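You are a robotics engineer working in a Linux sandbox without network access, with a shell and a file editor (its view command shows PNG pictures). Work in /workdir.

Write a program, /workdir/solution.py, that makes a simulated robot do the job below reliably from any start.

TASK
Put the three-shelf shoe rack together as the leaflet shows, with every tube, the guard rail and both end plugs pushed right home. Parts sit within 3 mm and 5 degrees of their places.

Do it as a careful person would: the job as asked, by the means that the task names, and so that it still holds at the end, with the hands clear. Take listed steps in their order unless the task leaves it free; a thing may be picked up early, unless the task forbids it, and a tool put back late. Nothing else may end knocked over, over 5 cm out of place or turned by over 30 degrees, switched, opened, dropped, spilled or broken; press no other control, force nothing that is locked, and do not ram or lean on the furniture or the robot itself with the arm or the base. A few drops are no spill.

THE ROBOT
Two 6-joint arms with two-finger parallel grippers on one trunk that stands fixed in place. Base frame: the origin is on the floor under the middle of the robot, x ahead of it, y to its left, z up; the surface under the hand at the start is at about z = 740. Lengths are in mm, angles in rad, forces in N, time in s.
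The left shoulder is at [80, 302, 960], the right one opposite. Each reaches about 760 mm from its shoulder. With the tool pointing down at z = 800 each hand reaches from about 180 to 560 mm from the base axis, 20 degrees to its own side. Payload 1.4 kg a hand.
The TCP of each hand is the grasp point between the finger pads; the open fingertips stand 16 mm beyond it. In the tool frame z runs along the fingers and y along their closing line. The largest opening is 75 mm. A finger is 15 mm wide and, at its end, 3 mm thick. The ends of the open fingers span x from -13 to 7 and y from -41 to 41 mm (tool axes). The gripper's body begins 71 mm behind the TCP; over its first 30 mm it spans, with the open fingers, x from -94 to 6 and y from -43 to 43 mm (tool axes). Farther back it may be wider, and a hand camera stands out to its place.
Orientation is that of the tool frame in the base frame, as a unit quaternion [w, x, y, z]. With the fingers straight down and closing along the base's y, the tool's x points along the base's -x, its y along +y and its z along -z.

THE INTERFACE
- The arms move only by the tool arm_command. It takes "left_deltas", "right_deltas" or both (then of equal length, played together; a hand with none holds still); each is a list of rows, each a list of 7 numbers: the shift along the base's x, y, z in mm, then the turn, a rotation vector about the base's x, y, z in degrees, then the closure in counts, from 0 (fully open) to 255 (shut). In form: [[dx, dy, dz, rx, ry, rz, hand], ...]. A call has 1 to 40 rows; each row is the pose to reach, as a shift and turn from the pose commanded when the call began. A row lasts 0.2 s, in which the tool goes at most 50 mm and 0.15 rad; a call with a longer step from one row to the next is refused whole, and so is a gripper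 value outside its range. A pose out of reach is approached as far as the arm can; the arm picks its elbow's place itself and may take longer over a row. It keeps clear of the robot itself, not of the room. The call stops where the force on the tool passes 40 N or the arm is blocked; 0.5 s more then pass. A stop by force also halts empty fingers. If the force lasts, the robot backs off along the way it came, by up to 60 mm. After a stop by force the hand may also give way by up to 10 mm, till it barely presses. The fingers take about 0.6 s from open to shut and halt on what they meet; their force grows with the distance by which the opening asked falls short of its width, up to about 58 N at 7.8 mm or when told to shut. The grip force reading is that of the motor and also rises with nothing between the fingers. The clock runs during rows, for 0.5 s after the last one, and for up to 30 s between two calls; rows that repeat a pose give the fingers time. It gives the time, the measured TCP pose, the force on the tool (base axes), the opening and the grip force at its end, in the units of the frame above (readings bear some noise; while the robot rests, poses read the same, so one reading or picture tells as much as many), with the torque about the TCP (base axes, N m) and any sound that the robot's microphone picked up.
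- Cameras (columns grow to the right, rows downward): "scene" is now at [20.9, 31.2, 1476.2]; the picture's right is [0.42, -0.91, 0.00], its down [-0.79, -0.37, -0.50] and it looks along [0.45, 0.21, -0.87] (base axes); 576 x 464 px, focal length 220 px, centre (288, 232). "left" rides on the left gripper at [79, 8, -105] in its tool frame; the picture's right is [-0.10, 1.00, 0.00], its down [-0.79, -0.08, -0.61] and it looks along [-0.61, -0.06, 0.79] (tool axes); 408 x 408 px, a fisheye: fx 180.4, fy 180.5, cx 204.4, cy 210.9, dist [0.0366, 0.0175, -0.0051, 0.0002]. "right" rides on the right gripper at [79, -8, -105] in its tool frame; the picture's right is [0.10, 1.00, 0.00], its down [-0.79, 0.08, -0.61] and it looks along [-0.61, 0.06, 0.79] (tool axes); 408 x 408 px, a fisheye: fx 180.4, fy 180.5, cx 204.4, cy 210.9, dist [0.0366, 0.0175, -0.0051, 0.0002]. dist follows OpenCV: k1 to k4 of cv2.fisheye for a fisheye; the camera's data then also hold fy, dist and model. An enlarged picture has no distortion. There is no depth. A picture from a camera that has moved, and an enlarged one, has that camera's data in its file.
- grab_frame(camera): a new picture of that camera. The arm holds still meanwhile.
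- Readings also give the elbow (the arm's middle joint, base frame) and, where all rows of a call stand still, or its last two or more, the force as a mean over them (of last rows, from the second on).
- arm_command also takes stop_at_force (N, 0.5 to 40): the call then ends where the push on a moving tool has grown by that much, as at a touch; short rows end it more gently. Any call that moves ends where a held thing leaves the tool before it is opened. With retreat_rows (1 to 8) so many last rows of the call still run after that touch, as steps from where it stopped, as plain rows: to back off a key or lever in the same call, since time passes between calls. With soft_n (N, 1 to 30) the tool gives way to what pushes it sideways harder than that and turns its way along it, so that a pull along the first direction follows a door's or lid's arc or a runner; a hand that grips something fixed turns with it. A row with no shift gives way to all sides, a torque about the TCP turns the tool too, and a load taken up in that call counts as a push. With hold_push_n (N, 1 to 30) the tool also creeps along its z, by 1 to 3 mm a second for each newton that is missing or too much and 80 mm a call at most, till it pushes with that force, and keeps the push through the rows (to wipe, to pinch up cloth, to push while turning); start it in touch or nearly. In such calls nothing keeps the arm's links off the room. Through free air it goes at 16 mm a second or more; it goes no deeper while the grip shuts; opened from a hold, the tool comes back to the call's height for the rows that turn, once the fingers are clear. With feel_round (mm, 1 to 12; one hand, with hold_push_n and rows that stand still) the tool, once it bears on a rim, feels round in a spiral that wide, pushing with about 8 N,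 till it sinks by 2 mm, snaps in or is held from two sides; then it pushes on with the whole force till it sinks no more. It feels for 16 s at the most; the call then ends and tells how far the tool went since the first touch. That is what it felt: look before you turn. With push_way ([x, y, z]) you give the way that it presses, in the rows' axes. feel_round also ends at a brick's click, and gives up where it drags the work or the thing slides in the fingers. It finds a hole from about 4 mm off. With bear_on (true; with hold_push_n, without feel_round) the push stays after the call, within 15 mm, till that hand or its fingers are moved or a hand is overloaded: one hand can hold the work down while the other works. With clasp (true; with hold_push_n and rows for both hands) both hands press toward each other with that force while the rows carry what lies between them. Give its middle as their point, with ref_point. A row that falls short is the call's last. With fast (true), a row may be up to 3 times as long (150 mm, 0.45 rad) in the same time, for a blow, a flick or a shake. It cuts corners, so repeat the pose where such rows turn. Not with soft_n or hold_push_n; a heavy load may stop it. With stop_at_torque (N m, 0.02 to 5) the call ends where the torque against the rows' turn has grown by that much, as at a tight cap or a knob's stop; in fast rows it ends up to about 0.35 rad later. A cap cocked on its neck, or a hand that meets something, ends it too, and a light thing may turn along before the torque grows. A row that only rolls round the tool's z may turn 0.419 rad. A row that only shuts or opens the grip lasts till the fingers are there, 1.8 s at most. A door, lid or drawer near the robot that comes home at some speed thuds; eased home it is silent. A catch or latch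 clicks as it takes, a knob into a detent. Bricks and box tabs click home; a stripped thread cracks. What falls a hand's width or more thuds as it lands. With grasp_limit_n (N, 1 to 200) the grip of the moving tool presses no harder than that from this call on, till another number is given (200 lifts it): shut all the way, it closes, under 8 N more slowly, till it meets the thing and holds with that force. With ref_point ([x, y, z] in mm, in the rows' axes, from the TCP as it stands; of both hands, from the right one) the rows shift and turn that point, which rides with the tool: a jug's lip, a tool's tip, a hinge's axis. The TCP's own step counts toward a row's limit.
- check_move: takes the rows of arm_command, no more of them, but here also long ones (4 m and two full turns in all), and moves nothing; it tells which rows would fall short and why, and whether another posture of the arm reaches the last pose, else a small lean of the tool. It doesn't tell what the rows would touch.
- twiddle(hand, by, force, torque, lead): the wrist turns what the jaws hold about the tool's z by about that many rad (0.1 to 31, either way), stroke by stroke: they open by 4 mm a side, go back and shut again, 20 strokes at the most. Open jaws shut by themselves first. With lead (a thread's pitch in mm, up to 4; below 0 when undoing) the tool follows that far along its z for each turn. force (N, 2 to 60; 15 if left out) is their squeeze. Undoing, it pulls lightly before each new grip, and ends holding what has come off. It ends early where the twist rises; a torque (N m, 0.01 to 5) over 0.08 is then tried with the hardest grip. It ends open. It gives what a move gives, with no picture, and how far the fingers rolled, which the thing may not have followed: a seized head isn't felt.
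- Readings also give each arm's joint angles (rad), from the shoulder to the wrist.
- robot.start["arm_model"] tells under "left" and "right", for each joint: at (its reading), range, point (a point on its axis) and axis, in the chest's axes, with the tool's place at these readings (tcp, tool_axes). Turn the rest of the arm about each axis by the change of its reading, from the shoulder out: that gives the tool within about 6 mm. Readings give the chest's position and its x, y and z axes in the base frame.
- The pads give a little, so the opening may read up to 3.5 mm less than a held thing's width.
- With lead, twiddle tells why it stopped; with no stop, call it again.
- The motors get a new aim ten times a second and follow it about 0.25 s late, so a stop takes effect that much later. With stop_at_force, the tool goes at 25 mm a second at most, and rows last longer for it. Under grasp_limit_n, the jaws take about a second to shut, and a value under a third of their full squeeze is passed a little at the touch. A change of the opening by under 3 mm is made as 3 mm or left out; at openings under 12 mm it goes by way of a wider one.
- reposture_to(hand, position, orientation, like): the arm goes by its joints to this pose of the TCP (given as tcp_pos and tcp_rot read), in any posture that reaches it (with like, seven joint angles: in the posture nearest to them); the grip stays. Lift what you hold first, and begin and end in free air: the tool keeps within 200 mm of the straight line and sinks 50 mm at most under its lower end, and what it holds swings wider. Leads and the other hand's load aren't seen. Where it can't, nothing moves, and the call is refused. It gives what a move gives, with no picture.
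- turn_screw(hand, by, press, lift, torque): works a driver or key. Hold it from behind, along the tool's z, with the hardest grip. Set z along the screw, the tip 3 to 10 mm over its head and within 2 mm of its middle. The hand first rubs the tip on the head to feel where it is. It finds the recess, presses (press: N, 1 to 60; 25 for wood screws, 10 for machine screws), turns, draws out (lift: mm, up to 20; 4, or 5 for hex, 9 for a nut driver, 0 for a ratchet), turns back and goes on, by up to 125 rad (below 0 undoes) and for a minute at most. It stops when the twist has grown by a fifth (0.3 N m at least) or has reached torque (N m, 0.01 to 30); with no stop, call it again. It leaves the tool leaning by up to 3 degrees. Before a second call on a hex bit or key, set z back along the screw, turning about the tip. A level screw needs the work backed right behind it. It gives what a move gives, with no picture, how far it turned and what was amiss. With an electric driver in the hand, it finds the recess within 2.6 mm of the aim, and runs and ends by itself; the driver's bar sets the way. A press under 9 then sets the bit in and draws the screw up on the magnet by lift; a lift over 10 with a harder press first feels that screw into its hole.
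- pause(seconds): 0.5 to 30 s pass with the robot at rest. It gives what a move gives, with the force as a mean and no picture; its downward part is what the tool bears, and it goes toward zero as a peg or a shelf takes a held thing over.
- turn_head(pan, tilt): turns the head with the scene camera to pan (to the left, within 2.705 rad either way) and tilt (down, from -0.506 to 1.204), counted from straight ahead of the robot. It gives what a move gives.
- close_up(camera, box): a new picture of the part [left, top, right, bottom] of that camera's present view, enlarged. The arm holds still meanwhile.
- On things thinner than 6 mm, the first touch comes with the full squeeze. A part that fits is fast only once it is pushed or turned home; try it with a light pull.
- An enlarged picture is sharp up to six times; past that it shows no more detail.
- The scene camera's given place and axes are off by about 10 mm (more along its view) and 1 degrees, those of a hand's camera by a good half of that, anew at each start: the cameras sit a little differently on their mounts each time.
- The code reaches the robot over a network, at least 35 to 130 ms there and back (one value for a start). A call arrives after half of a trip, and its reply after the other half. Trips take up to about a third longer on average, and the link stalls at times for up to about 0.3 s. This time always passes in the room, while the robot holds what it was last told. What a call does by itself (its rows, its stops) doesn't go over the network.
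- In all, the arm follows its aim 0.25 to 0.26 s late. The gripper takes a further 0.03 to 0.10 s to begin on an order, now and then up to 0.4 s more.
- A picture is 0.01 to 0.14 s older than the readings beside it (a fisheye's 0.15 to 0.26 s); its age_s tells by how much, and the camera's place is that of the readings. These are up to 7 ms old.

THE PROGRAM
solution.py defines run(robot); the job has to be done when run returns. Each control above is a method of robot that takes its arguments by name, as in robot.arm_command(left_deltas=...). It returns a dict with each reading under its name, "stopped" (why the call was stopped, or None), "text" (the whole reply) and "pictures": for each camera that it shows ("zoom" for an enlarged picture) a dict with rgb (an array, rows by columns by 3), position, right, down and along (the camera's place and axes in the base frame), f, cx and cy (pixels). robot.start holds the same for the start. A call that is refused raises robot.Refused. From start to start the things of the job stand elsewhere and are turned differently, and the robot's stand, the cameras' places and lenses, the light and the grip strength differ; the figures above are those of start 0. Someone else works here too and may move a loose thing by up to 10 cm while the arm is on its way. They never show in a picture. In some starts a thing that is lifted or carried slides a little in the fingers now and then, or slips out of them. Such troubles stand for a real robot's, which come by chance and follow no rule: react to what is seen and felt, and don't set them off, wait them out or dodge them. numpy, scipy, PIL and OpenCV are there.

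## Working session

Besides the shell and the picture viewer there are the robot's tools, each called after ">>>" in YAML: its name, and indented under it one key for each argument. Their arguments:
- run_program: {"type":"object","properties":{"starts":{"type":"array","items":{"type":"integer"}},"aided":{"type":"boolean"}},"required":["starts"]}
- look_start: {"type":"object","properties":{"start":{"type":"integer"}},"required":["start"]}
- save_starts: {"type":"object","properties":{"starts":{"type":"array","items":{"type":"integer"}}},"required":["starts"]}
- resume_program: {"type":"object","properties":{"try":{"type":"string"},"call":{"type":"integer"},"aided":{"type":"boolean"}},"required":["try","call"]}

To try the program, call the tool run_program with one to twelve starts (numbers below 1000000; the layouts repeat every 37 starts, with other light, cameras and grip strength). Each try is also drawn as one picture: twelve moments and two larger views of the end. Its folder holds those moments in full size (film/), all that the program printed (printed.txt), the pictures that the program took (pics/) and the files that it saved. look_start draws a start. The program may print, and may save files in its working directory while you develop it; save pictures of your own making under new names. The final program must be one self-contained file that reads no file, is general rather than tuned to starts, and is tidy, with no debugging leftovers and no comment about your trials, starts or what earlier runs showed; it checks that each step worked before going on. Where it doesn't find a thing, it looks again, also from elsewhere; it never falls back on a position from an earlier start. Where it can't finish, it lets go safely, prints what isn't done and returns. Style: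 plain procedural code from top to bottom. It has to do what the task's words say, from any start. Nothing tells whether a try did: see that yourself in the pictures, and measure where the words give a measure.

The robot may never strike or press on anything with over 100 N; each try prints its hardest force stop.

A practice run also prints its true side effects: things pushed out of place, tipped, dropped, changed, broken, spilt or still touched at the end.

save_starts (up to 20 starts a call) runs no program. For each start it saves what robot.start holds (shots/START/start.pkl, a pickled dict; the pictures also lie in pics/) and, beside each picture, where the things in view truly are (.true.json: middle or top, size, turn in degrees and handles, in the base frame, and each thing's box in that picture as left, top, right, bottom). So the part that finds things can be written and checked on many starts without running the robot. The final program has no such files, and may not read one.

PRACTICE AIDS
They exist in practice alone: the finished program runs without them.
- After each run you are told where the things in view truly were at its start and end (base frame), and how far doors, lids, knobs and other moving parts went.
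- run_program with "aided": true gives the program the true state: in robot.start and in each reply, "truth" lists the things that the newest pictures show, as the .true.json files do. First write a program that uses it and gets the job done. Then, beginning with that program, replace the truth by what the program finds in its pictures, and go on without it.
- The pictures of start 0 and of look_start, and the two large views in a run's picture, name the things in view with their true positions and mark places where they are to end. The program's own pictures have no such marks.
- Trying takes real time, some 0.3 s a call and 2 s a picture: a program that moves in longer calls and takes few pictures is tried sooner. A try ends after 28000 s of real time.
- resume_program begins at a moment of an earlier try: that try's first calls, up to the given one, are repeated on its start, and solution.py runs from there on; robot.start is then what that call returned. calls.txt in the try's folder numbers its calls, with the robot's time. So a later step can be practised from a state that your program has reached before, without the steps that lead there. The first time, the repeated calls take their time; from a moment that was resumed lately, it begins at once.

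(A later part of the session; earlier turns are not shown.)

```bash
cd /workdir && cat src/see.py src/shelves.py
```

```text
# ---------------------------------------------------------------- cameras

def camera_pose(picture):
    axes = np.c_[picture['right'], picture['down'], picture['along']]
    return rigid(Rotation.from_matrix(axes).as_matrix(), picture['position'])


def eye(name):
    """Camera-from-table transform, as well as it is known now."""
    return inv(S['scene'] if name == 'scene' else camera_of(name))


def pixels(picture, v):
    """Where points in the camera's frame show in a picture."""
    v = np.asarray(v, float)
    if picture.get('model') == 'fisheye':
        r = np.hypot(v[..., 0], v[..., 1]) + 1e-9
        angle = np.arctan2(r, v[..., 2])
        scale = angle * np.polyval([*picture['dist'][::-1], 1], np.minimum(angle, 1.6) ** 2) / r
    else:
        scale = 1 / np.maximum(v[..., 2], 1e-3)
    return np.stack([picture['f'] * scale * v[..., 0] + picture['cx'],
                     picture.get('fy', picture['f']) * scale * v[..., 1] + picture['cy']], -1)


def rays(picture, u):
    x = (u[..., 0] - picture['cx']) / picture['f']
    y = (u[..., 1] - picture['cy']) / picture.get('fy', picture['f'])
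    r = np.hypot(x, y) + 1e-9
    if picture.get('model') == 'fisheye':
        t = np.linspace(0, 1.6, 400)
        angle = np.interp(r, t * np.polyval([*picture['dist'][::-1], 1], t ** 2), t)
    else:
        angle = np.arctan(r)
    return np.stack([x / r * np.sin(angle), y / r * np.sin(angle), np.cos(angle)], -1)


def on_plane(picture, T, u):
    """Where pixels meet the xy plane of T (camera-from-plane), in T's coordinates."""
    X = inv(T)
    d = rays(picture, u) @ X[:3, :3].T
    t = -X[2, 3] / np.where(np.abs(d[..., 2]) < 1e-9, 1e-9, d[..., 2])
    return X[:3, 3] + d * np.where(t > 0, t, 1e6)[..., None]


def sample(picture, v):
    """Colours at a 2-D array of points in the camera's frame, and which are in view."""
    u = np.clip(pixels(picture, v) - 0.5, -1e4, 1e4).astype(np.float32)
    height, width = picture['rgb'].shape[:2]
    inside = (u[..., 0] > 1) & (u[..., 0] < width - 2) & (u[..., 1] > 1) & (u[..., 1] < height - 2)
    colours = cv2.remap(picture['rgb'].astype(np.float32), u[..., 0], u[..., 1], cv2.INTER_CUBIC,
                        borderMode=cv2.BORDER_REPLICATE)
    return colours.clip(0, 255), inside


def grid(x0, x1, y0, y1, spacing, z=0.0):
    x, y = np.meshgrid(np.arange(x0, x1 + 1e-6, spacing), np.arange(y0, y1 + 1e-6, spacing))
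    return np.stack([x, y, np.full_like(x, z)], -1)


def whole_view(name):
    picture = call('grab_frame', camera=name)['pictures'][name]
    picture['from'] = eye(name) if 'scene' in S else None
    return picture


def close_view(name, points, margin=8.0):
    """Enlarged picture round some points of the table frame, or None if they are out of view."""
    lens = S['lenses'][name]
    size = np.array(lens['rgb'].shape[1::-1])
    v = put(eye(name), np.reshape(points, (-1, 3)))
    v = v[v[:, 2] > 0.42 * np.linalg.norm(v, axis=1)]
    u = pixels(lens, v)
    u = u[(u > 0).all(1) & (u < size).all(1)]
    if not len(u):
        return None
    pad = margin * lens['f'] / (v[:, 2] if name == 'scene' else np.linalg.norm(v, axis=1)).min()
    middle, half = (u.min(0) + u.max(0)) / 2, np.maximum(np.ptp(u, axis=0) / 2 + pad, 14)
    border = 0 if name == 'scene' else 7
    low, high = np.maximum(middle - half, border), np.minimum(middle + half, size - border)
    picture = call('close_up', camera=name, box=[int(round(b)) for b in (*low, *high)])['pictures']['zoom']
    picture['eye'], picture['from'] = name, eye(name)
    return picture


def peak(score):
    """Sub-pixel place of the best score, and that score; -1 if it lies on the border."""
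    j, i = np.unravel_index(np.argmax(score), score.shape)
    if not (0 < j < score.shape[0] - 1 and 0 < i < score.shape[1] - 1):
        return np.array([i, j], float), -1.0
    w = score[j - 1:j + 2, i - 1:i + 2].astype(float)
    slope = np.array([w[1, 2] - w[1, 0], w[2, 1] - w[0, 1]]) / 2
    mixed = (w[2, 2] + w[0, 0] - w[0, 2] - w[2, 0]) / 4
    bend = np.array([[w[1, 2] + w[1, 0] - 2 * w[1, 1], mixed], [mixed, w[2, 1] + w[0, 1] - 2 * w[1, 1]]])
    return np.array([i, j]) + np.clip(-np.linalg.solve(bend - 1e-9 * np.eye(2), slope), -1, 1), score[j, i]


def ring_scores(picture, T, centre, reach, radius, wall, spacing, outer, arc=1.0):
    """How well a rim round a dark bore fits at every place near `centre` in the xy plane of T."""
    k = int(round(reach / spacing))
    n = k + int((radius + wall) / spacing) + 2
    colours, inside = sample(picture, put(T, grid(-n, n, -n, n, 1) * spacing + centre))
    light = np.log(colours.max(2) + 15)

    def at(r, angle):
        M = np.float32([[1, 0, n - k + r * np.cos(angle) / spacing], [0, 1, n - k + r * np.sin(angle) / spacing]])
        return cv2.warpAffine(light, M, (2 * k + 1, 2 * k + 1), flags=cv2.INTER_LINEAR | cv2.WARP_INVERSE_MAP)
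    score = 0
    for angle in (np.arange(24) - 11.5) * arc * np.pi / 12:
        rim = at(radius, angle)
        score = score + np.tanh((rim - at(radius - wall, angle)) / 0.25)
        score = score + outer * np.tanh((rim - at(radius + wall, angle)) / 0.25)
    return score / 24 / (1 + outer) * inside[n - k:n + k + 1, n - k:n + k + 1]


def find_ring(picture, T, centre, reach, radius=6.8, wall=1.9, outer=0.6, arc=1.0):
    centre = np.array(centre, float)
    for reach, spacing in ((reach, 0.5), (1.5, 0.25)):
        scores, k = ring_scores(picture, T, centre, reach, radius, wall, spacing, outer, arc), round(reach / spacing)
        tops = np.argwhere((scores == cv2.dilate(scores, np.ones((3, 3), np.uint8)))[1:-1, 1:-1]) + 1
        if not len(tops):
            return centre, -1.0
        j, i = max(tops, key=lambda u: scores[tuple(u)] - 0.12 * ((u - k) ** 2).sum() / k ** 2)
        u, score = peak(scores[j - 1:j + 2, i - 1:i + 2])
        centre[:2] += (u - 1 + [i, j] - k) * spacing
    return centre, score


# ---------------------------------------------------------------- prints

def learn_print(pictures, T, half_x, half_y, spacing=0.6):
    """Flat copy of a printed face (table-from-face T), from pictures that show it."""
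    total, weight = 0, 1e-6
    for picture in pictures:
        colours, inside = sample(picture, put(eye(picture['eye']) @ T, grid(-half_x, half_x, -half_y, half_y, spacing)))
        share = np.minimum(cv2.distanceTransform(inside.astype(np.uint8), cv2.DIST_L2, 3), 40)[..., None]
        total, weight = total + colours * share, weight + share
    return dict(rgb=(total / weight).astype(np.float32), half=np.array([half_x, half_y]), spacing=spacing)


def detail(image, size):
    image = np.sqrt(image.astype(np.float32).clip(0))
    return cv2.GaussianBlur(image, (0, 0), 0.8) - cv2.GaussianBlur(image, (0, 0), size)


def match_print(picture, T, copy, reach, half=11, shrink=1):
    """Points of a print (camera-from-face T) and the pixels where they are truly seen."""
    height, width = np.array(picture['rgb'].shape[:2]) // shrink
    image = cv2.resize(picture['rgb'][:height * shrink, :width * shrink], (width, height), interpolation=cv2.INTER_AREA)
    fine = (grid(0, 2 * width - 1, 0, 2 * height - 1, 1)[..., :2] + 0.5) * shrink / 2
    place = on_plane(picture, T, fine)[..., :2]
    inside = (np.abs(place) < copy['half']).all(2)
    nothing = np.zeros((0, 3)), np.zeros((0, 2))
    if inside.sum() < 2000:
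        return nothing
    place = ((place + copy['half']) / copy['spacing']).clip(-1e4, 1e4).astype(np.float32)
    footprint = np.median(np.minimum(*[np.linalg.norm(np.gradient(place, axis=a), axis=2)[inside] for a in (0, 1)]))
    source = cv2.GaussianBlur(copy['rgb'], (0, 0), max(0.3, 0.5 * footprint))
    model = cv2.remap(source, place[..., 0], place[..., 1], cv2.INTER_LINEAR, borderMode=cv2.BORDER_REPLICATE)
    model = detail(cv2.resize(model, (width, height), interpolation=cv2.INTER_AREA), 0.6 * half)
    image = cv2.copyMakeBorder(detail(image, 0.6 * half), reach, reach, reach, reach, cv2.BORDER_CONSTANT)
    usable = cv2.erode(inside[::2, ::2].astype(np.uint8), np.ones((2 * half + 1,) * 2, np.uint8), borderValue=0)
    stride = max(2 * half // 3, int(np.sqrt(usable.sum() / 120)))
    expected, seen = [], []
    for j, i in np.argwhere(usable[::stride, ::stride]) * stride:
        patch = model[j - half:j + half + 1, i - half:i + half + 1]
        weak, strong = np.linalg.eigvalsh(np.cov(np.diff(patch, axis=1)[1:].ravel(), np.diff(patch, axis=0)[:, 1:].ravel()))
        if weak < max(0.004, 0.06 * strong):
            continue
        window = image[j - half:j + half + 1 + 2 * reach, i - half:i + half + 1 + 2 * reach]
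        u, score = peak(cv2.matchTemplate(window, patch, cv2.TM_CCOEFF_NORMED))
        if score > 0.62:
            expected.append([i, j])
            seen.append(u - reach + [i, j])
    if not seen:
        return nothing
    return on_plane(picture, T, (np.array(expected) + 0.5) * shrink), (np.array(seen) + 0.5) * shrink


def agreeing(picture, T, points, seen, within):
    """The matches that are displaced alike, so that stray ones are left out."""
    if len(points) < 4:
        return points[:0], seen[:0]
    moved = seen - pixels(picture, put(T, points))
    apart = np.linalg.norm(seen[:, None] - seen, axis=2)
    alike = np.linalg.norm(moved[:, None] - moved, axis=2) < within + 0.07 * apart
    keep = alike[alike.sum(1).argmax()]
    return points[keep], seen[keep]


def fit(misses, prior, tolerance):
    """Small pose change that brings the misses (pixels) to zero, its information, and the misses left."""
    weight = np.linalg.cholesky(np.linalg.inv(prior)).T
    x = np.zeros(6)
    scales = np.array([0.1, 0.1, 0.1, 3e-4, 3e-4, 3e-4])
    for wide in (8, 4, 2, 1, 1, 1):
        r = misses(x)
        J = np.array([misses(x + d) - r for d in np.diag(scales)]).T / scales
        w = 1 / (tolerance ** 2 + (r / wide) ** 2)
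        information = J.T @ (J * w[:, None])
        x = x - np.linalg.solve(information + weight.T @ weight, J.T @ (w * r) + weight.T @ weight @ x)
    return x, information, misses(x)


def spread(mm, degrees):
    return np.diag(np.r_[np.broadcast_to(mm, 3), np.radians(np.broadcast_to(degrees, 3))] ** 2)


def face_points(T, copy):
    return put(T, grid(-copy['half'][0], copy['half'][0], -copy['half'][1], copy['half'][1], 15).reshape(-1, 3))


def track_print(pictures, T, copy, prior, rough=False):
    """Pose of a printed face near T, and the number of patches that bear it out."""
    count = 0
    for reach, shrink, tolerance in ((14, 3, 2.0), (6, 2, 1.0), (3, 1, 0.35))[0 if rough else 1:]:
        found = []
        for picture in pictures:
            C = eye(picture['eye'])
            points, seen = match_print(picture, C @ T, copy, reach, 11 if shrink == 1 else 8, shrink)
            found.append((picture, C, *agreeing(picture, C @ T, points, seen, 2.5 * shrink)))
        if sum(len(f[2]) for f in found) < 6:
            count = 0
            continue
        x, _, left = fit(lambda x: np.concatenate([(pixels(p, put(C @ T @ nudge(x), points)) - seen).ravel()
                                                   for p, C, points, seen in found]), prior, tolerance)
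        T = T @ nudge(x)
        count = int((np.linalg.norm(left.reshape(-1, 2), axis=1) < 2 * tolerance).sum())
    return T, count


def learn_point(hand, picture, point, seen):
    """Teach the arm that its camera shows a known point of the table frame where it had placed `seen`."""
    C, pixel = picture['from'], pixels(picture, put(picture['from'], seen))
    x, information, _ = fit(lambda x: pixels(picture, put(inv(nudge(x)) @ C, point)) - pixel, spread(30, 0.01), 0.25 * picture['f'] / put(C, point)[2])
    learn_arm(hand, inv(C) @ nudge(x), np.linalg.inv(information + np.linalg.inv(spread(100, 30))))
    picture['from'] = eye(hand)


def locate_hand(hand, faces, rough=False):
    """Find the hand's camera against shelf prints at known places and teach that to the arm."""
    copy, C = S['print'], eye(hand)
    H = camera_slopes(hand)
    prior = 4 * H @ S[hand]['cov'] @ H.T + spread(1.0, 0.15)
    start = C

    def improve(pairs, reach, shrink, tolerance):
        found = []
        for picture, T in pairs:
            points, seen = match_print(picture, C @ T, copy, reach, 11 if reach < 5 else 8, shrink)
            points, seen = agreeing(picture, C @ T, points, seen, 2.5 * shrink)
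            found.append((picture, put(T, points), seen))
        if sum(len(f[1]) for f in found) < 8:
            return C, None, 0
        x, information, left = fit(lambda x: np.concatenate([(pixels(p, put(inv(nudge(x)) @ start, points)) - seen).ravel()
                                                             for p, points, seen in found]), prior, tolerance)
        good = int((np.linalg.norm(left.reshape(-1, 2), axis=1) < 2 * tolerance).sum())
        return inv(nudge(x)) @ start, information, good

    if rough:
        picture = whole_view(hand)
        for reach, tolerance in ((24, 2.0), (6, 0.7)):
            C, _, good = improve([(picture, T) for T in faces], reach, 1, tolerance)
    pairs = []
    for T in faces:
        points = face_points(T, copy)
        v = put(C, points)
        points = points[v[:, 2] > 0.58 * np.linalg.norm(v, axis=1)]
        if len(points) > 40 and len(pairs) < 2:
            pairs.append((close_view(hand, points, 0), T))
    pairs = [pair for pair in pairs if pair[0] is not None]
    C, _, good = improve(pairs, 7, 2, 1.0)
    C, information, good = improve(pairs, 3, 1, 0.35)
    note('locate', hand, len(pairs), good, twist(start @ inv(C)) * [1, 1, 1, 57.3, 57.3, 57.3])  # DEV
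    if good < 15:
        return False
    learn_arm(hand, inv(C), np.linalg.inv(information * 12 / good + np.linalg.inv(spread(30, 5))) + spread(0.1, 0.015))
    return True


# ---------------------------------------------------------------- the shelves
# A shelf's frame lies in the plane of its socket rims, with x along its length.

RIM_Z = 778.0
HALF_LENGTH, HALF_WIDTH = 211.4, 114.1
SOCKETS = np.array([[a * HALF_LENGTH, b * HALF_WIDTH, 0.0] for a in (-1, 1) for b in (-1, 1)])
PRINT_FACE = shift(z=-5.1)
PRINT_HALF = (180.0, 95.0)


def table_map(picture, z, spacing):
    """The table as seen from above at height z; rows run along y, columns along x."""
    points = grid(60, 1000, -450, 1050, spacing, z)
    return sample(picture, put(eye('scene'), points))[0], points


def vivid(colours):
    """Which colours are the blue, the red or the yellow of the print."""
    r, g, b = np.moveaxis(colours + 5, -1, 0)
    return ((b > 1.45 * r) | (r > 1.9 * g) | (g > 2.2 * b)) & (colours.max(-1) > 50)


def clear_shelf_guess(picture):
    """Rough pose of the shelf whose blue print shows best as a whole."""
    colours, points = table_map(picture, RIM_Z - 5, 3.0)
    printed = cv2.morphologyEx(vivid(colours).astype(np.uint8), cv2.MORPH_CLOSE, np.ones((9, 9), np.uint8))
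    guesses = []
    for outline in cv2.findContours(printed, cv2.RETR_EXTERNAL, cv2.CHAIN_APPROX_SIMPLE)[0]:
        (i, j), sides, angle = cv2.minAreaRect(outline)
        yaw = np.radians(angle + 90 * (sides[1] > sides[0]))
        miss = np.abs(3.0 * np.sort(sides) - [206, 370]).sum()
        guesses.append((miss, flat(*(points[0, 0, :2] + 3.0 * np.array([i, j])), RIM_Z, (yaw + np.pi / 2) % np.pi - np.pi / 2)))
    return [T for miss, T in sorted(guesses, key=lambda guess: guess[0]) if miss < 70]


def shelf_by_sockets(T):
    """Exact pose of a shelf from its four socket rims, and the pictures used."""
    C, found, pictures = eye('scene'), [], []
    for end in (SOCKETS[:2], SOCKETS[2:]):
        picture = close_view('scene', put(T, np.r_[end, end * [-0.1, 1, 1]]), 25)
        pictures.append(picture)
        for socket in end:
            centre, score = find_ring(picture, C @ T, socket, 24)
            if score < 0.68:
                return None, pictures
            found.append((picture, socket, pixels(picture, put(C @ T, centre))))
    x, _, left = fit(lambda x: np.concatenate([pixels(p, put(C @ T @ nudge(x), socket)) - seen for p, socket, seen in found]),
                     spread(30, 3), 0.3)
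    return (T @ nudge(x) if np.abs(left).max() < 1.0 else None), pictures


def search_print(picture, z, near=None, reach=160.0):
    """Rough poses of flat shelves at rim height z, best first, from a scene picture."""
    spacing = 4.0
    colours, points = table_map(picture, z - 5, spacing / 2)
    image = detail(cv2.resize(colours, None, fx=0.5, fy=0.5, interpolation=cv2.INTER_AREA), 8)
    copy = S['print']
    small = cv2.GaussianBlur(copy['rgb'], (0, 0), 3)
    found = []
    for yaw in np.radians(np.arange(0, 360, 5)):
        if near is not None and np.cos(yaw - yaw_of(near)) < 0.6:
            continue
        local = put(inv(flat(0, 0, 0, yaw)), grid(-204, 204, -204, 204, spacing))[..., :2]
        mask = (np.abs(local) < copy['half'] - 4).all(2).astype(np.float32)
        u = ((local + copy['half']) / copy['spacing']).astype(np.float32)
        model = detail(cv2.remap(small, u[..., 0], u[..., 1], cv2.INTER_LINEAR, borderMode=cv2.BORDER_REFLECT), 8) * mask[..., None]
        energy = cv2.matchTemplate((image ** 2).sum(2), mask, cv2.TM_CCORR).clip(0)
        size = (model ** 2).sum()
        score = cv2.matchTemplate(image, model, cv2.TM_CCORR) / np.sqrt(size * (energy + 0.1 * size))
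        for _ in range(3):
            j, i = np.unravel_index(score.argmax(), score.shape)
            centre = points[0, 0, :2] + 205 + spacing * np.array([i, j])
            if near is None or np.linalg.norm(centre - near[:2, 3]) < reach:
                found.append((score[j, i], flat(*centre, z, yaw)))
            score[max(j - 40, 0):j + 40, max(i - 40, 0):i + 40] = -1
    best = []
    for score, T in sorted(found, key=lambda f: -f[0]):
        if score > 0.3 and all(np.linalg.norm(T[:2, 3] - B[:2, 3]) > 200 for B in best):
            note('search', round(score, 2), T[:2, 3], np.degrees(yaw_of(T)))  # DEV
            best.append(T)
    return best


def see_shelf(T, prior, rough=False):
    """Pose of a shelf near T from the scene camera, or None."""
    picture = close_view('scene', face_points(T @ PRINT_FACE, S['print']), 20 if rough else 5)
    if picture is None:
        return None
    face, count = track_print([picture], T @ PRINT_FACE, S['print'], prior, rough)
    note('see_shelf', count, twist(face @ inv(PRINT_FACE)) * [1, 1, 1, 57.3, 57.3, 57.3])  # DEV
    return face @ inv(PRINT_FACE) if count >= 14 else None


def levelled(T):
    return flat(*T[:2, 3], T[2, 3], yaw_of(T))


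def shelf_guesses(picture):
    """Rough poses of shelves: first of those whose print stands out, then of others with a print like theirs."""
    clear = clear_shelf_guess(picture)
    yield from clear
    if clear:
        S['print'] = learn_print([dict(picture, eye='scene')], clear[0] @ PRINT_FACE, *PRINT_HALF)
        yield from search_print(picture, RIM_Z)[:3]


def survey_shelves():
    """Learn the print from a shelf in clear view, find all three, and level the table frame on them."""
    picture = whole_view('scene')
    for guess in shelf_guesses(picture):
        first, pictures = shelf_by_sockets(guess)
        if first is not None:
            break
    else:
        return None
    S['print'] = learn_print(pictures, first @ PRINT_FACE, *PRINT_HALF)
    shelves = [see_shelf(T, spread(25, 3), True) for T in search_print(picture, first[2, 3])[:3]]
    if len(shelves) < 3 or any(T is None for T in shelves):
        return None
    corners = np.vstack([put(T, SOCKETS * 0.7) for T in shelves])
    normal = np.linalg.svd(corners - corners.mean(0))[2][2]
    level = about(S['scene'][:3, 3], np.cross(normal * np.sign(normal[2]), UP))
    level = shift(z=RIM_Z - put(level, corners)[:, 2].mean()) @ level
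    S['scene'] = level @ S['scene']
    note('level', put(level, corners)[:, 2] - RIM_Z)  # DEV
    shelves = [see_shelf_on(levelled(level @ T), RIM_Z) for T in shelves]
    return None if any(T is None for T in shelves) else sorted(shelves, key=lambda T: T[1, 3])


def see_shelf_on(T, z, rough=False):
    """Pose of a shelf that is known to lie level with its rims at height z."""
    return see_shelf(flat(*T[:2, 3], z, yaw_of(T)), spread([20, 20, 0.01], [0.001, 0.001, 4]), rough)
```

```bash
cd /workdir && cat src/parts.py
```

```text
# ---------------------------------------------------------------- rods
# Tubes, sleeves, the rail and the plugs are seen by their outlines. An outline
# mark is (picture, point of the part, pixel where it shows, normal of the edge in
# mm per pixel). A belief is a part's pose and its covariance, in the part's axes.

def edge_strength(colours, along):
    """Colour gradients of a sampled strip, across (columns) and along it, after smoothing along it."""
    smooth = cv2.GaussianBlur(np.sqrt(colours + 8), (0, 0), sigmaX=0.7, sigmaY=along)
    return np.gradient(smooth, axis=1), np.gradient(smooth, axis=0)


def nearness(k):
    """Weights for k steps to either side of where a thing is expected."""
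    return 1 - 0.3 * np.linspace(-1, 1, 2 * k + 1) ** 2


def rod_sides(picture, T, A, B, radius, reach, tilt=None, slack=0.05):
    """Marks on both sides of a rod whose axis runs from A to B in the frame T (camera-from-part), a score, and the miss of its radius."""
    A, B, eye_at = np.array(A, float), np.array(B, float), inv(T)[:3, 3]
    side = unit(np.cross(B - A, A - eye_at))
    spacing = max(0.6 * np.linalg.norm((A + B) / 2 - eye_at) / picture['f'], reach / 70)
    k, w = int(reach / spacing), radius / spacing
    m = int((reach if tilt is None else tilt) / spacing) + 1
    n = k + m + int(w) + 4
    colours, inside = sample(picture, put(T, np.linspace(A, B, 96)[:, None] + np.arange(-n, n + 1)[:, None] * spacing * side))
    rows = np.flatnonzero(inside[:, n])
    if len(rows) < 30:
        return [], 0.0, 0.0
    across, along = (np.linalg.norm(g, axis=2)[rows] for g in edge_strength(colours, 0.8))
    along *= spacing / (np.linalg.norm(B - A) / 95)
    strength = (np.log1p(across / 0.05) * across ** 2 / (across ** 2 + 6 * along ** 2 + 1e-6) * inside[rows]).astype(np.float32)
    size = strength.shape[::-1]
    profile = np.array([cv2.warpAffine(strength, np.float32([[1, 2 * s / size[1], -s], [0, 1, 0]]), size,
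                                       flags=cv2.INTER_LINEAR | cv2.WARP_INVERSE_MAP).mean(0) for s in range(-m - 2, m + 3)])
    ridge = (profile - cv2.GaussianBlur(profile, (0, 0), sigmaX=4, sigmaY=0.1) * 0.5).clip(0)
    loose = max(1, int(round(slack * w)))
    best = cv2.dilate(ridge, np.ones((3, 2 * loose + 1), np.uint8))
    columns = np.arange(n - k, n + k + 1)
    pair = np.sqrt(best[2:-2, columns - int(round(w))] * best[2:-2, columns + int(round(w))])
    j, i = np.unravel_index((pair * nearness(m)[:, None] * nearness(k)).argmax(), pair.shape)
    ends = A + (B - A) * rows[[0, -1], None] / 95
    marks, miss = [], -radius
    for sign in (-1, 1):
        column = columns[i] + sign * int(round(w))
        u = peak(np.pad(profile[j:j + 5, column - loose - 1:column + loose + 2], 1, 'edge') - 1e-3 * np.pad(np.zeros((5, 2 * loose + 3)), 1, constant_values=1))[0]
        offset, slope = u[0] + column - loose - 2 - n, u[1] + j - m - 3
        miss += sign * offset * spacing / 2
        seen = pixels(picture, put(T, ends + np.outer(offset + slope * np.array([-1, 1]), side) * spacing))
        normal = unit((seen[1] - seen[0])[::-1] * [1, -1])
        size = (pixels(picture, put(T, ends + side)) - pixels(picture, put(T, ends))) @ normal
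        marks += [(picture, end + sign * radius * side, pixel, normal / s) for end, pixel, s in zip(ends, seen, size)]
    return marks, pair[j, i], abs(miss)


def rod_end(picture, T, end, outward, radius, reach, plain):
    """Mark on the outline of a rod's flat end, and a score. A plain rod ends at the first clear edge."""
    end, outward, eye_at = np.array(end, float), unit(outward), inv(T)[:3, 3]
    view = unit(end - eye_at)
    side = unit(np.cross(outward, view))
    bulge = np.cross(outward, side) * np.copysign(1, view @ outward)
    spacing = 0.6 * np.linalg.norm(end - eye_at) / picture['f'] / np.linalg.norm(np.cross(outward, view))
    angles = np.arcsin(np.linspace(-0.75, 0.75, 15))
    arc = end + radius * (np.outer(np.sin(angles), side) + np.outer(np.cos(angles), bulge))
    k = int(reach / spacing) + 1
    colours, inside = sample(picture, put(T, arc[:, None] + np.arange(-k, k + 1)[:, None] * spacing * outward))
    profile = (np.log1p(np.linalg.norm(edge_strength(colours, 0.5)[0], axis=2) / 0.05) * inside).mean(0)
    if plain:
        clear = (profile[:-1] > 1.35) & (np.diff(profile) < 0)
        profile[clear.argmax() + 2:] *= 1 - clear.any()
    u, score = peak(np.outer([0.5, 1, 0.5], profile * nearness(k)))
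    seen = pixels(picture, put(T, arc[7] + np.outer([u[0] - k, u[0] - k + 1], outward) * spacing))
    return [(picture, arc[7], seen[0], unit(seen[1] - seen[0]) * put(T, end)[2] / picture['f'] * abs(put(T, view + eye_at)[2]))], score


def take_marks(belief, marks, tolerance=0.3):
    """Work marks into a belief, unless they are at odds with it."""
    T, prior = belief['T'], belief['cov']
    x, information, left = fit(lambda x: np.array([(pixels(picture, put(picture['from'] @ T @ nudge(x), point)) - seen) @ normal
                                                   for picture, point, seen, normal in marks]), prior, tolerance)
    surprise = x @ np.linalg.solve(prior, x) + left @ left / tolerance ** 2
    DEV['marks'].append((DEV['n'], [(m[0].get('n'), m[2]) for m in marks]))  # DEV
    DEV['last'] = f'{surprise:.0f}'  # DEV
    if surprise > 20:
        return False
    belief.update(T=T @ nudge(x), cov=np.linalg.inv(information + np.linalg.inv(prior)))
    return True


def point_doubt(belief, point):
    """Covariance of a point of the part, in the part's axes."""
    J = np.c_[np.eye(3), np.cross(np.eye(3), point).T]
    return J @ belief['cov'] @ J.T


def unhidden(picture, points, skip):
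    """Which points of the table frame are hidden neither by things nor by an arm."""
    towards = inv(picture['from'])[:3, 3] - points
    length = np.minimum(np.linalg.norm(towards, axis=1, keepdims=True) - 25, 400)
    along = points[:, None] + (towards / np.linalg.norm(towards, axis=1, keepdims=True) * length)[:, None] * np.linspace(0.04, 1, 60)[:, None]
    free = distances(along.reshape(-1, 3))[[name not in skip and name != 'board' for name in S['boxes']]].min(0, initial=99) > 1
    for hand in {'left', 'right'} - {picture['eye']}:
        centres, radii = balls(hand, S[hand]['q'], S[hand]['gap'], None)
        free &= (np.linalg.norm(along.reshape(-1, 1, 3) - centres, axis=2) > radii + 3).all(1)
    return free.reshape(len(points), -1).all(1)


def see_sides(belief, picture, A, B, radius, skip=(), tolerance=0.3):
    points = np.linspace(A, B, 16)
    points = points[unhidden(picture, put(belief['T'], points), skip)] if picture else points[:0]
    if len(points) < 5:
        return False
    T, A, B = picture['from'] @ belief['T'], points[0], points[-1]
    side = unit(np.cross(B - A, A - inv(T)[:3, 3]))
    reach = 1.5 + 3 * np.sqrt(max(side @ point_doubt(belief, p) @ side for p in (A, B)))
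    lever = np.cross((B - A) / 2, side)
    marks, score, miss = rod_sides(picture, T, A, B, radius, reach, 0.7 + 3 * np.sqrt(lever @ belief['cov'][3:, 3:] @ lever))
    DEV['last'] = '-'  # DEV
    used = score > 0.7 and take_marks(belief, marks, max(tolerance, miss))
    DEV['sees'].append(f"{picture['eye']} sides {score:.1f} s{DEV['last']}{'' if used else ' NO'}")  # DEV
    return used


def see_end(belief, picture, end, outward, radius, skip=(), plain=False):
    if not picture or not unhidden(picture, put(belief['T'], [end + 5 * np.asarray(outward)]), skip)[0]:
        return False
    T = picture['from'] @ belief['T']
    view = unit(end - inv(T)[:3, 3])
    normal = (outward - view * (view @ outward)) / (1 - (view @ outward) ** 2)
    marks, score = rod_end(picture, T, end, outward, radius, 1.5 + 3 * np.sqrt(normal @ point_doubt(belief, end) @ normal), plain)
    DEV['last'] = '-'  # DEV
    used = score > 1.0 and take_marks(belief, marks)
    DEV['sees'].append(f"{picture['eye']} end {score:.1f} s{DEV['last']}{'' if used else ' NO'}")  # DEV
    return used


def see_mouth(belief, picture, centre, kind, skip=()):
    """Work a round opening that faces up the part's z into a belief."""
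    if not picture or not unhidden(picture, put(belief['T'], [centre + 3 * UP]), skip)[0]:
        return False
    radius, wall, outer, least = kind
    T = picture['from'] @ belief['T']
    view = unit(centre - inv(T)[:3, 3])
    onto = (np.eye(3) - np.outer(view, UP) / view[2])[:2]
    reach = 2 + 3 * np.sqrt(np.linalg.eigvalsh(onto @ point_doubt(belief, centre) @ onto.T).max())
    seen, score = find_ring(picture, T, centre, min(reach, 40), radius, wall, outer)
    marks = [(picture, np.array(centre, float), pixels(picture, put(T, seen)), normal * put(T, seen)[2] / picture['f']) for normal in np.eye(2)]
    DEV['last'] = '-'  # DEV
    used = score > least and take_marks(belief, marks)
    DEV['sees'].append(f"{picture['eye']} mouth {score:.2f} s{DEV['last']}{'' if used else ' NO'}")  # DEV
    return used


def see_cloth_edge(belief, picture, A, B, radius):
    """Work into a belief the outline of the sleeve from A to B, beyond which no printed cloth shows."""
    if not picture:
        return False
    T, middle = picture['from'] @ belief['T'], (A + B) / 2
    side = unit(np.cross(B - A, A - inv(T)[:3, 3]))
    side *= np.sign(side[0])
    offsets = np.arange(-24, 52, 0.25)
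    colours, inside = sample(picture, put(T, np.linspace(A, B, 80)[:, None] + offsets[:, None] * side))
    cloth = np.r_[0, np.cumsum((vivid(colours) & inside).mean(0))]
    before, after = (cloth[10:-30] - cloth[:-40]) / 10, (cloth[40:] - cloth[10:-30]) / 30
    scores = (before - 2 * after) * (inside.mean(0)[39:] > 0.5)
    u = pixels(picture, put(T, middle + np.outer(offsets[scores.argmax() + 10] + np.array([0, 1]), side)))
    DEV['last'] = '-'  # DEV
    used = scores.max() > 0.4 and take_marks(belief, [(picture, middle + radius * side, u[0], (u[1] - u[0]) / np.sum((u[1] - u[0]) ** 2))], 0.8)
    DEV['sees'].append(f"{picture['eye']} edge {scores.max():.2f} {offsets[scores.argmax() + 10] - radius:.1f} s{DEV['last']}{'' if used else ' NO'}")  # DEV
    return used


def carried(cov, X):
    """A pose covariance in the axes of one frame, as it is in the frame X (given in the first)."""
    R, p = inv(X)[:3, :3], inv(X)[:3, 3]
    A = np.block([[R, np.cross(p, R.T).T], [np.zeros((3, 3)), R]])
    return A @ cov @ A.T


def held_belief(hand, mm, degrees):
    """Belief about the held part, which may have shifted and turned in the fingers by so much (tool axes)."""
    return dict(T=held_at(hand), cov=carried(spread(mm, degrees), S[hand]['held']['pose']))


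def add_arm_doubt(belief, hand):
    """Widen a belief that rests on a hand's camera by how well that camera's place is known."""
    H = camera_slopes(hand)
    belief['cov'] = belief['cov'] + carried(3 * H @ S[hand]['cov'] @ H.T, eye(hand) @ belief['T'])


def sight_mouth(hand, picture, point, kind):
    """Let the arm learn from an opening whose place is known."""
    seen, score = find_ring(picture, picture['from'], point, 7, *kind[:3]) if picture else (point, 0)
    DEV['sees'].append(f"sight {score:.2f} {seen - point}")  # DEV
    if score > kind[3]:
        learn_point(hand, picture, point, seen)
    return score > kind[3]


def openings(picture, z, radius, wall, outer, least):
    """Dark round openings that lie level at height z, as (place, score), best first."""
    height, width = picture['rgb'].shape[:2]
    plane = picture['from'] @ shift(z=z)
    corners = on_plane(picture, plane, np.array([[0, 0], [width, 0], [0, height], [width, height]], float))
    centre, reach = (corners.min(0) + corners.max(0)) / 2, min(np.ptp(corners, axis=0).max() / 2, 300)
    scores = ring_scores(picture, plane, centre, reach, radius, wall, 0.8, outer)
    best = np.argwhere((scores == cv2.dilate(scores, np.ones((11, 11), np.uint8))) & (scores > least))
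    found = [(centre + [*(u[::-1] - len(scores) // 2) * 0.8, z], scores[tuple(u)]) for u in best]
    return sorted(found, key=lambda f: -f[1])


def blueness(picture, P):
    """Share of some points of the table frame that show the blue of the cloth."""
    colours, inside = sample(picture, put(picture['from'], np.reshape(P, (1, -1, 3))))
    return np.mean(inside & (colours[..., 2] + 4 > 1.45 * (colours[..., 0] + 4)))


def distinct(found, apart):
    """The best of every cluster of (place, score, ...), best first."""
    kept = []
    for one in sorted(found, key=lambda f: -f[1]):
        if all(np.linalg.norm(one[0] - other[0]) > apart for other in kept):
            kept.append(one)
    return kept


# ---------------------------------------------------------------- the loose parts
# A tube's frame lies at its top. A panel's lies in the middle of its upper edge
# and the rail's in the middle of its bar, with x along them. All have z up.

BOARD_Z = 751.0
TUBE_LENGTH, TUBE_RADIUS = 165.0, 5.0
PANEL_HEIGHT, SLEEVE_RADIUS = 122.0, 8.0
RAIL_HEIGHT = 75.5
PLUG_TOP, PLUG_RADIUS, PLUG_HEAD, PLUG_LENGTH = 778.0, 8.0, 11.0, 25.0
# Round openings: radius and width of the rim, weight of its outer edge, least score.
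SOCKET_MOUTH, TUBE_MOUTH, SLEEVE_MOUTH = (6.8, 1.9, 0.25, 0.6), (5.4, 2.4, 0, 0.7), (7.0, 2.2, 0.15, 0.5)


def tube_score(picture, top, opening):
    """How well a dark opening, a shaft below it and that shaft's plain colour make a standing tube."""
    T = picture['from'] @ shift(*top)
    neck = rod_sides(picture, T, [0, 0, -8], [0, 0, -30], TUBE_RADIUS, 1.5, 0.6)[1]
    shaft = rod_sides(picture, T, [0, 0, -8], [0, 0, -135], TUBE_RADIUS, 4, 3.5)[1]
    colours = sample(picture, put(T, np.linspace([0, 0, -10], [0, 0, -130], 60)[None]))[0]
    busy = np.linalg.norm(np.diff(np.sqrt(colours[0] + 8), axis=0), axis=1).mean()
    return opening + 0.25 * min(neck, shaft, 1.4) - 0.5 * busy - blueness(picture, top + grid(-2, 2, -2, 2, 2))


def find_tubes(pictures, count, allowed):
    found = [(top, tube_score(picture, top, score)) for picture in pictures
             for top, score in openings(picture, BOARD_Z + TUBE_LENGTH, *TUBE_MOUTH)[:30] if allowed(top)]
    found = distinct(found, 25)
    note('tubes', np.array([f[1] for f in found[:count + 2]]))  # DEV
    return [shift(*top) for top, score in found[:count] if score > 1.03]


def find_panels(pictures, count):
    mouths = distinct([(p, score, picture) for picture in pictures
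                       for p, score in openings(picture, BOARD_Z + PANEL_HEIGHT, *SLEEVE_MOUTH)
                       if blueness(picture, p + grid(-4, 4, -4, 4, 2)) > 0.8], 12)
    found = []
    for (near, _, _), (far, _, _) in itertools.permutations(mouths[:14], 2):
        if abs(np.linalg.norm(far - near) - 2 * HALF_WIDTH) < 7 and far[1] > near[1]:
            edge = np.linspace(near, far, 60)[4:-4]
            score = max(blueness(p, edge) * rod_sides(p, p['from'], edge[0], edge[-1], 1.5, 1.5, 1.0)[1] for p in pictures)
            found.append(((near + far) / 2, score, np.arctan2(*(far - near)[1::-1])))
    note('panels', np.array([f[1] for f in distinct(found, 10)[:count + 2]]))  # DEV
    return [flat(*middle, yaw) for middle, score, yaw in distinct(found, 10)[:count] if score > 1.0]


def find_bar(pictures, x_range, y):
    """Rough pose of the rail's bar where it passes y; its place along itself is not found here."""
    found = []
    for picture in pictures:
        for x in np.arange(*x_range, 20):
            T = flat(x, y, BOARD_Z + RAIL_HEIGHT + 2, np.pi / 2)
            marks, score, miss = rod_sides(picture, picture['from'] @ T, [-150, 0, 0], [150, 0, 0], TUBE_RADIUS, 12, 12)
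            belief = dict(T=T, cov=spread([0.01, 20, 0.01], [0.01, 0.01, 5]))
            if marks and marks[1][1][0] - marks[0][1][0] > 150 and take_marks(belief, marks, max(0.5, miss)):
                T = belief['T']
                found.append((score * (1 - blueness(picture, put(T, grid(-100, 100, -3, 3, 3)))) ** 2, T))
    score, T = max(found, key=lambda f: f[0], default=(0, None))
    note('bar', score, None if T is None else twist(T))  # DEV
    return T if score > 1.0 else None


def blackness(picture, centre):
    """How much darker and greyer than the wood round it a plug's head at this place would be."""
    ring = np.array([[np.cos(a), np.sin(a), 0] for a in np.arange(16) * np.pi / 8])
    colours = np.log(sample(picture, put(picture['from'], centre + np.array([3 * ring, 6 * ring, 14 * ring])))[0] + 10)
    warmth = 1.5 * colours[..., 0] - colours[..., 2]
    return np.median(warmth[2]) - np.median(warmth[:2])


def find_plugs(pictures, bounds, count):
    x0, x1, y0, y1 = bounds
    found = distinct([(p, score + blackness(picture, p)) for picture in pictures
                      for p, score in openings(picture, PLUG_TOP - 7, 11.0, 4.5, 0, 0.6)[:40] if x0 < p[0] < x1 and y0 < p[1] < y1], 20)
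    note('plugs', np.array([[*f[0][:2], f[1]] for f in found[:count + 2]]).ravel())  # DEV
    return [shift(*p + 7 * UP) for p, score in found[:count] if score > 1.5]


def see_plug(belief, picture, skip):
    """Work the outline of a plug's head into a belief."""
    seen = see_sides(belief, picture, -2 * UP, (1 - PLUG_HEAD) * UP, PLUG_RADIUS, skip)
    return see_end(belief, picture, -PLUG_HEAD * UP, -UP, PLUG_RADIUS, skip) and seen


def see_plug_tip(belief, picture):
    """Work the rounded dark tip of a plug's stem into a belief."""
    if not picture:
        return False
    T, centre = picture['from'] @ belief['T'], (4 - PLUG_LENGTH) * UP
    view = unit(centre - inv(T)[:3, 3])
    side = unit(np.cross(UP, view))
    across = rigid(np.c_[np.cross(side, view), side, view], centre)
    reach = 2 + 3 * np.sqrt(np.linalg.eigvalsh(across[:3, :2].T @ point_doubt(belief, centre) @ across[:3, :2]).max())
    seen, score = find_ring(picture, T @ across, np.zeros(3), reach, 5.5, 1.1, 0, 0.66)
    marks = [(picture, centre, pixels(picture, put(T @ across, seen)), normal * put(T, centre)[2] / picture['f']) for normal in np.eye(2)]
    DEV['last'] = '-'  # DEV
    used = score > 0.6 and take_marks(belief, marks, 0.4)
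    DEV['sees'].append(f"{picture['eye']} tip {score:.2f} {seen[:2]} s{DEV['last']}{'' if used else ' NO'}")  # DEV
    return used
```

```bash
cd /workdir && ls runs | tail -12; d=$(ls -d runs/058*_60* 2>/dev/null | head -1); echo $d; grep -n "CHECK" $d/trace.txt; sed -n '/CHECK top_shelf/,/CHECK guard_rail/p' $d/trace.txt | cut -c1-330
```

```text
055_start35
056_start35
057_start35
058_start101
058_start118
058_start45
058_start60
058_start68
058_start72
058_start74
058_start77
058_start78
grep: /trace.txt: No such file or directory
sed: can't read /trace.txt: No such file or directory
```

```bash
cd /workdir && d=runs/058_start60; sed -n '/CHECK top_shelf/,/CHECK guard_rail/p' $d/trace.txt | cut -c1-330; for s in 45 68 72 74 77 78 101 118; do echo == $s; grep "rail misses\|rail half" runs/058_start$s/trace.txt | cut -c1-200; done
```

```text
[482 941s] CHECK top_shelf at call 482 real 1354
[483 941s] see_shelf 125 [ 530.37  302.14 1111.98   -0.     -0.    -90.42]
[483 941s] slide board [273.87 300.89 772.  ] [ 0.11 -0.41 -0.91] 0.77
[491 962s]   haul 3.0 8.1 left [278.37 299.86 771.45] lag [-29.38  -1.66  -7.21] F [-4.64 -0.22 -1.45] T [0.08, -0.16, -0.09] gap 18.40 pitch 64.87
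[492 963s]   haul 3.0 15.5 left [285.73 300.3  771.18] lag [-30.29  -1.14  -7.69] F [-4.83  0.54 -1.13] T [-0.07, 0.03, -0.1] gap 18.20 pitch 64.87
[493 965s]   haul 3.0 22.1 left [292.39 300.21 771.25] lag [-31.03  -0.91  -7.85] F [-5.28  0.6  -0.76] T [-0.04, -0.01, -0.15] gap 18.00 pitch 64.89
[494 966s]   haul 3.0 29.2 left [299.42 299.87 771.37] lag [-30.69  -1.4   -7.86] F [-5.25  0.42 -0.22] T [-0.05, -0.02, -0.16] gap 17.90 pitch 64.88
[495 967s]   haul 3.0 34.7 left [304.97 300.22 771.32] lag [-30.03  -0.99  -8.05] F [-5.26  0.47 -0.74] T [-0.02, 0.04, -0.15] gap 17.90 pitch 64.99
[496 969s]   eased left [304.04 300.06 771.04] lag [-0.92  0.72 -0.28] F [2.65 1.42 0.73] T [-0.09, 0.33, -0.17] gap 17.90 pitch 65.02
[496 969s]   slid 33.78 17.90
[497 971s]   opened left [303.66 300.04 771.1 ] lag [-1.32  0.32 -0.23] F [-0.41  0.35  0.51] T [-0.02, -0.02, -0.02] gap 35.90 pitch 65.02
[502 982s] rail stands scene sides 1.8 s11|scene sides 1.7 s12|scene sides 1.9 s3|scene sides 1.7 s5 turn [4.1  0.21 5.52] moved [-1.19 -5.56 -0.83] sd [0.3 0.4 0.9]
[502 982s] rail grips [0.   0.   0.   1.75 0.   0.  ] 1.00 [-125.    0.    0.] 60.00
[502 982s] meeting [-125.    0.    0.] [0. 0. 0.] [340.   0. 980.] 80.00 0.97
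[506 991s] rail stands scene sides 1.6 s4|scene sides 1.8 s0|scene sides 2.1 s3|scene sides 1.7 s6 turn [-0.25  0.03  0.05] moved [ 0.04  0.31 -0.91] sd [0.2 0.4 0.9]
[514 1003s] held rail scene sides 1.6 s8|scene sides 1.9 s1|scene end 2.7 s0|scene sides 1.9 s0|scene end 3.9 s0 turn [1.37 0.13 0.  ] moved [-1.4  -1.17 -0.32] sd [0.4 0.8 2.3] moved [-1.42 -1.17 -1.26] sd [0.4 0.3 0.7]
[519 1012s] held rail scene sides 2.3 s4|scene sides 2.3 s5|scene end 3.3 s0|scene sides 2.1 s1|scene end 3.5 s0 turn [ 1.36 -0.4   0.09] moved [-1.84  1.3   0.18] sd [0.4 0.8 1.3] moved [-2.48  1.4   3.16] sd [0.4 0.8 1.2]
[525 1033s] taking [ 0.21 -1.37  0.38]
[529 1043s]   tight route [0, 0, 0, 0] 24 81 1391 [24.88 13.49]
[533 1055s] held rail scene sides 2.7 s2|scene sides 2.2 s2|scene end 3.2 s0|scene sides 2.6 s2|scene sides 1.9 s8|scene end 3.9 s0 turn [0.16 0.35 0.68] moved [ 3.6  -2.06  0.38] sd [0.3 2.3 1.2] moved [-1.46 -2.06 -2.2 ] sd [0.3 0.5 0.3]
[533 1055s]   mouth [-0.38  0.34  0.  ] 0.77
[533 1055s]   mouth [-0.82  0.6   0.  ] 0.73
[533 1055s] rail misses [ 2.88 -5.1   9.52  0.31 -5.12  4.42]
[536 1057s] held rail scene sides 2.7 s1|scene sides 2.1 s4|scene end 3.2 s0|scene sides 2.5 s4|scene sides 1.9 s2|scene end 3.8 s0 turn [0.19 0.36 0.63] moved [ 3.48 -2.1   0.04] sd [0.3 2.3 1.2] moved [-1.17 -2.07 -2.64] sd [0.3 0.5 0.3]
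[536 1057s]   mouth [0.01 0.1  0.  ] 0.74
[536 1057s]   mouth [ 0.36 -0.39  0.  ] 0.77
[536 1057s] rail misses [ 2.37 -0.69 -0.16 -0.71 -0.68 -0.37]
[539 1058s] held rail scene sides 2.7 s2|scene sides 2.1 s2|scene end 3.2 s0|scene sides 2.6 s2|scene sides 1.9 s5|scene end 2.8 s0 turn [0.18 0.36 0.58] moved [ 2.9  -1.89  0.29] sd [0.4 2.3 1.3] moved [-1.39 -1.8  -2.37] sd [0.4 0.5 0.4]
[539 1058s]   mouth [-0.1  -0.54  0.  ] 0.72
[539 1058s]   mouth [ 0.22 -0.27  0.  ] 0.81
[539 1058s] rail misses [-2.41  2.3   0.34 -0.08  2.27  1.86]
[542 1061s] held rail scene sides 2.7 s2|scene sides 2.1 s2|scene end 3.2 s0|scene sides 2.6 s2|scene sides 1.8 s4|scene end 4.0 s0 turn [0.12 0.33 0.83] moved [ 3.92 -1.5   0.43] sd [0.3 2.3 1.2] moved [-2.18 -1.44 -2.03] sd [0.3 0.5 0.3]
[542 1061s]   mouth [0.24 0.47 0.  ] 0.72
[542 1061s]   mouth [-0.12  0.18  0.  ] 0.79
[542 1061s] rail misses [ 1.22  1.82  1.12 -1.17  1.83  2.02]
[545 1062s] held rail scene sides 2.7 s2|scene sides 2.1 s5|scene end 3.2 s0|scene sides 2.5 s8|scene sides 1.9 s8|scene end 1.5 s2 turn [-0.12  0.26  1.01] moved [ 6.22 -1.81 -0.6 ] sd [0.4 2.4 1.3] moved [-1.24 -1.73 -2.6 ] sd [0.4 0.5 0.4]
[545 1062s]   mouth [-0.05 -0.21  0.  ] 0.71
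[545 1062s]   mouth [-0.17  0.19  0.  ] 0.75
[545 1062s] rail misses [ 3.59 -1.35  1.43  1.83 -1.35 -0.51]
[547 1068s] rail half [ 1.38 -0.74 -3.93  1.93 -0.9  -6.25]
[549 1073s] rail down [  4.73  -1.22  -4.65   4.05  -1.45 -13.62]
[554 1086s] see_shelf 124 [ 532.16  300.32 1111.98   -0.     -0.    -90.29]
[555 1086s] guard scene sides 2.5 s5 turn [0.01 1.4  0.01] moved [ 0.05  0.04 11.2 ] sd [0.1 0.6 0.4]
[556 1086s] guard scene sides 2.6 s6 turn [0.01 1.42 0.01] moved [ 0.01 -0.04  4.13] sd [0.1 0.6 0.4]
[556 1086s] MISHAP rail is not down [11.2   4.13]
[563 1114s] see_shelf 127 [ 531.42  300.02 1111.98   -0.     -0.    -90.43]
[564 1114s] guard scene sides 2.5 s6 turn [0.01 1.48 0.01] moved [ 0.05  0.05 11.95] sd [0.1 0.6 0.4]
[565 1114s] guard scene sides 2.7 s5 turn [0.01 1.26 0.01] moved [ 0.01 -0.03  4.22] sd [0.1 0.6 0.4]
[565 1114s] MISHAP rail is not down [11.95  4.22]
[572 1142s] see_shelf 128 [ 530.88  299.91 1111.97   -0.     -0.    -90.45]
[573 1142s] guard scene sides 2.5 s2 turn [-0.    0.03  0.  ] moved [ 0.   0.  -1.2] sd [0.1 0.6 0.4]
[574 1142s] guard scene sides 2.7 s2 turn [-0.    0.06 -0.  ] moved [ 0.   -0.   -1.35] sd [0.1 0.6 0.5]
[574 1142s] CHECK guard_rail at call 574 real 1565
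== 45
[501 989s] rail misses [ 1.72 -0.54  6.73  2.11 -0.55  3.98]
[504 991s] rail misses [ 3.08  1.29  3.33 -1.12  1.27  2.45]
[507 994s] rail misses [-1.88 -0.68 -3.4   1.08 -0.69 -1.67]
[510 995s] rail misses [ 4.08  1.3  -0.11 -0.95  1.27  0.21]
[513 997s] rail misses [-3.32 -1.37  1.96  0.55 -1.39  1.76]
[515 1003s] rail half [  0.94   0.06 -10.64   1.93  -0.74 -11.07]
== 68
[466 932s] rail misses [ 3.14 -1.02  8.5   1.17 -1.02  5.34]
[469 934s] rail misses [ 5.08  0.79 -1.63  0.58  0.79  0.62]
[472 937s] rail misses [-0.28 -0.61  0.59  0.53 -0.62 -1.91]
[473 940s] rail half [ 0.64  0.79 -2.91  1.19  0.2  -2.88]
[476 943s] rail misses [-3.45  0.98  7.84 -2.55  0.97  8.32]
[479 945s] rail misses [ 2.32  0.57 -1.06  1.14  0.57 -0.04]
[482 947s] rail misses [ 1.2  -0.62 -1.54  0.42 -0.62 -2.28]
[483 951s] rail half [ 1.02 -0.17 -6.65  0.58 -1.26 -7.41]
== 72
[509 1026s] rail misses [ 7.04  0.1  11.22  1.69  0.05 10.12]
[512 1028s] rail misses [-1.87 -0.91 -0.91 -0.53 -0.91 -1.5 ]
[515 1031s] rail misses [-0.38  1.68 -1.26 -1.56  1.68  0.22]
[518 1033s] rail misses [-1.51 -0.12  0.71  1.23 -0.12 -1.13]
[521 1036s] rail misses [-0.27  0.93 -0.01  0.11  0.93 -0.03]
[522 1039s] rail half [  2.2    0.44 -11.01   0.3    0.49 -12.12]
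== 74
[478 917s] rail misses [ 2.12 -0.78  6.33  2.84 -0.78  7.52]
[481 919s] rail misses [-0.72  0.84 -0.32  0.03  0.84 -1.19]
[482 923s] rail half [ 1.83  2.25 -6.02 -0.27  1.34 -7.1 ]
== 77
[478 942s] rail misses [ 1.07 -2.91  5.91 -0.14 -2.9   5.07]
[481 944s] rail misses [ 1.34 -0.    2.23  0.24  0.01  1.2 ]
[482 948s] rail half [ 0.84  0.62 -7.54  2.58  0.19 -7.47]
== 78
[493 953s] rail misses [ 2.5  -2.22 10.69  1.92 -2.28  3.26]
[496 955s] rail misses [-0.67 -0.96  1.81 -0.49 -0.97  0.48]
[497 958s] rail half [  2.41   0.19 -11.41   0.73   0.14 -10.47]
== 101
[526 990s] rail misses [0.65 0.11 2.93 1.9  0.09 6.76]
[529 992s] rail misses [2.29 0.31 3.95 0.4  0.31 2.98]
[532 994s] rail misses [-1.76  0.48 -1.61  0.92  0.46 -2.86]
[535 996s] rail misses [ 2.47  1.53 -0.82 -0.24  1.54 -1.15]
[538 998s] rail misses [-0.73 -0.47 -1.93 -0.97 -0.48  0.62]
[539 1001s] rail half [ 0.78 -0.09 -6.54  0.1  -1.19 -7.15]
== 118
[470 923s] rail misses [-0.75  2.34  4.    1.8   2.3   6.3 ]
[473 925s] rail misses [ 1.02  3.02 -0.92 -0.51  3.03  0.58]
[476 927s] rail misses [ 0.81  0.89  0.77 -0.25  0.89  1.57]
[477 931s] rail half [  1.49  -0.75 -10.09   1.74  -1.48 -10.19]
```

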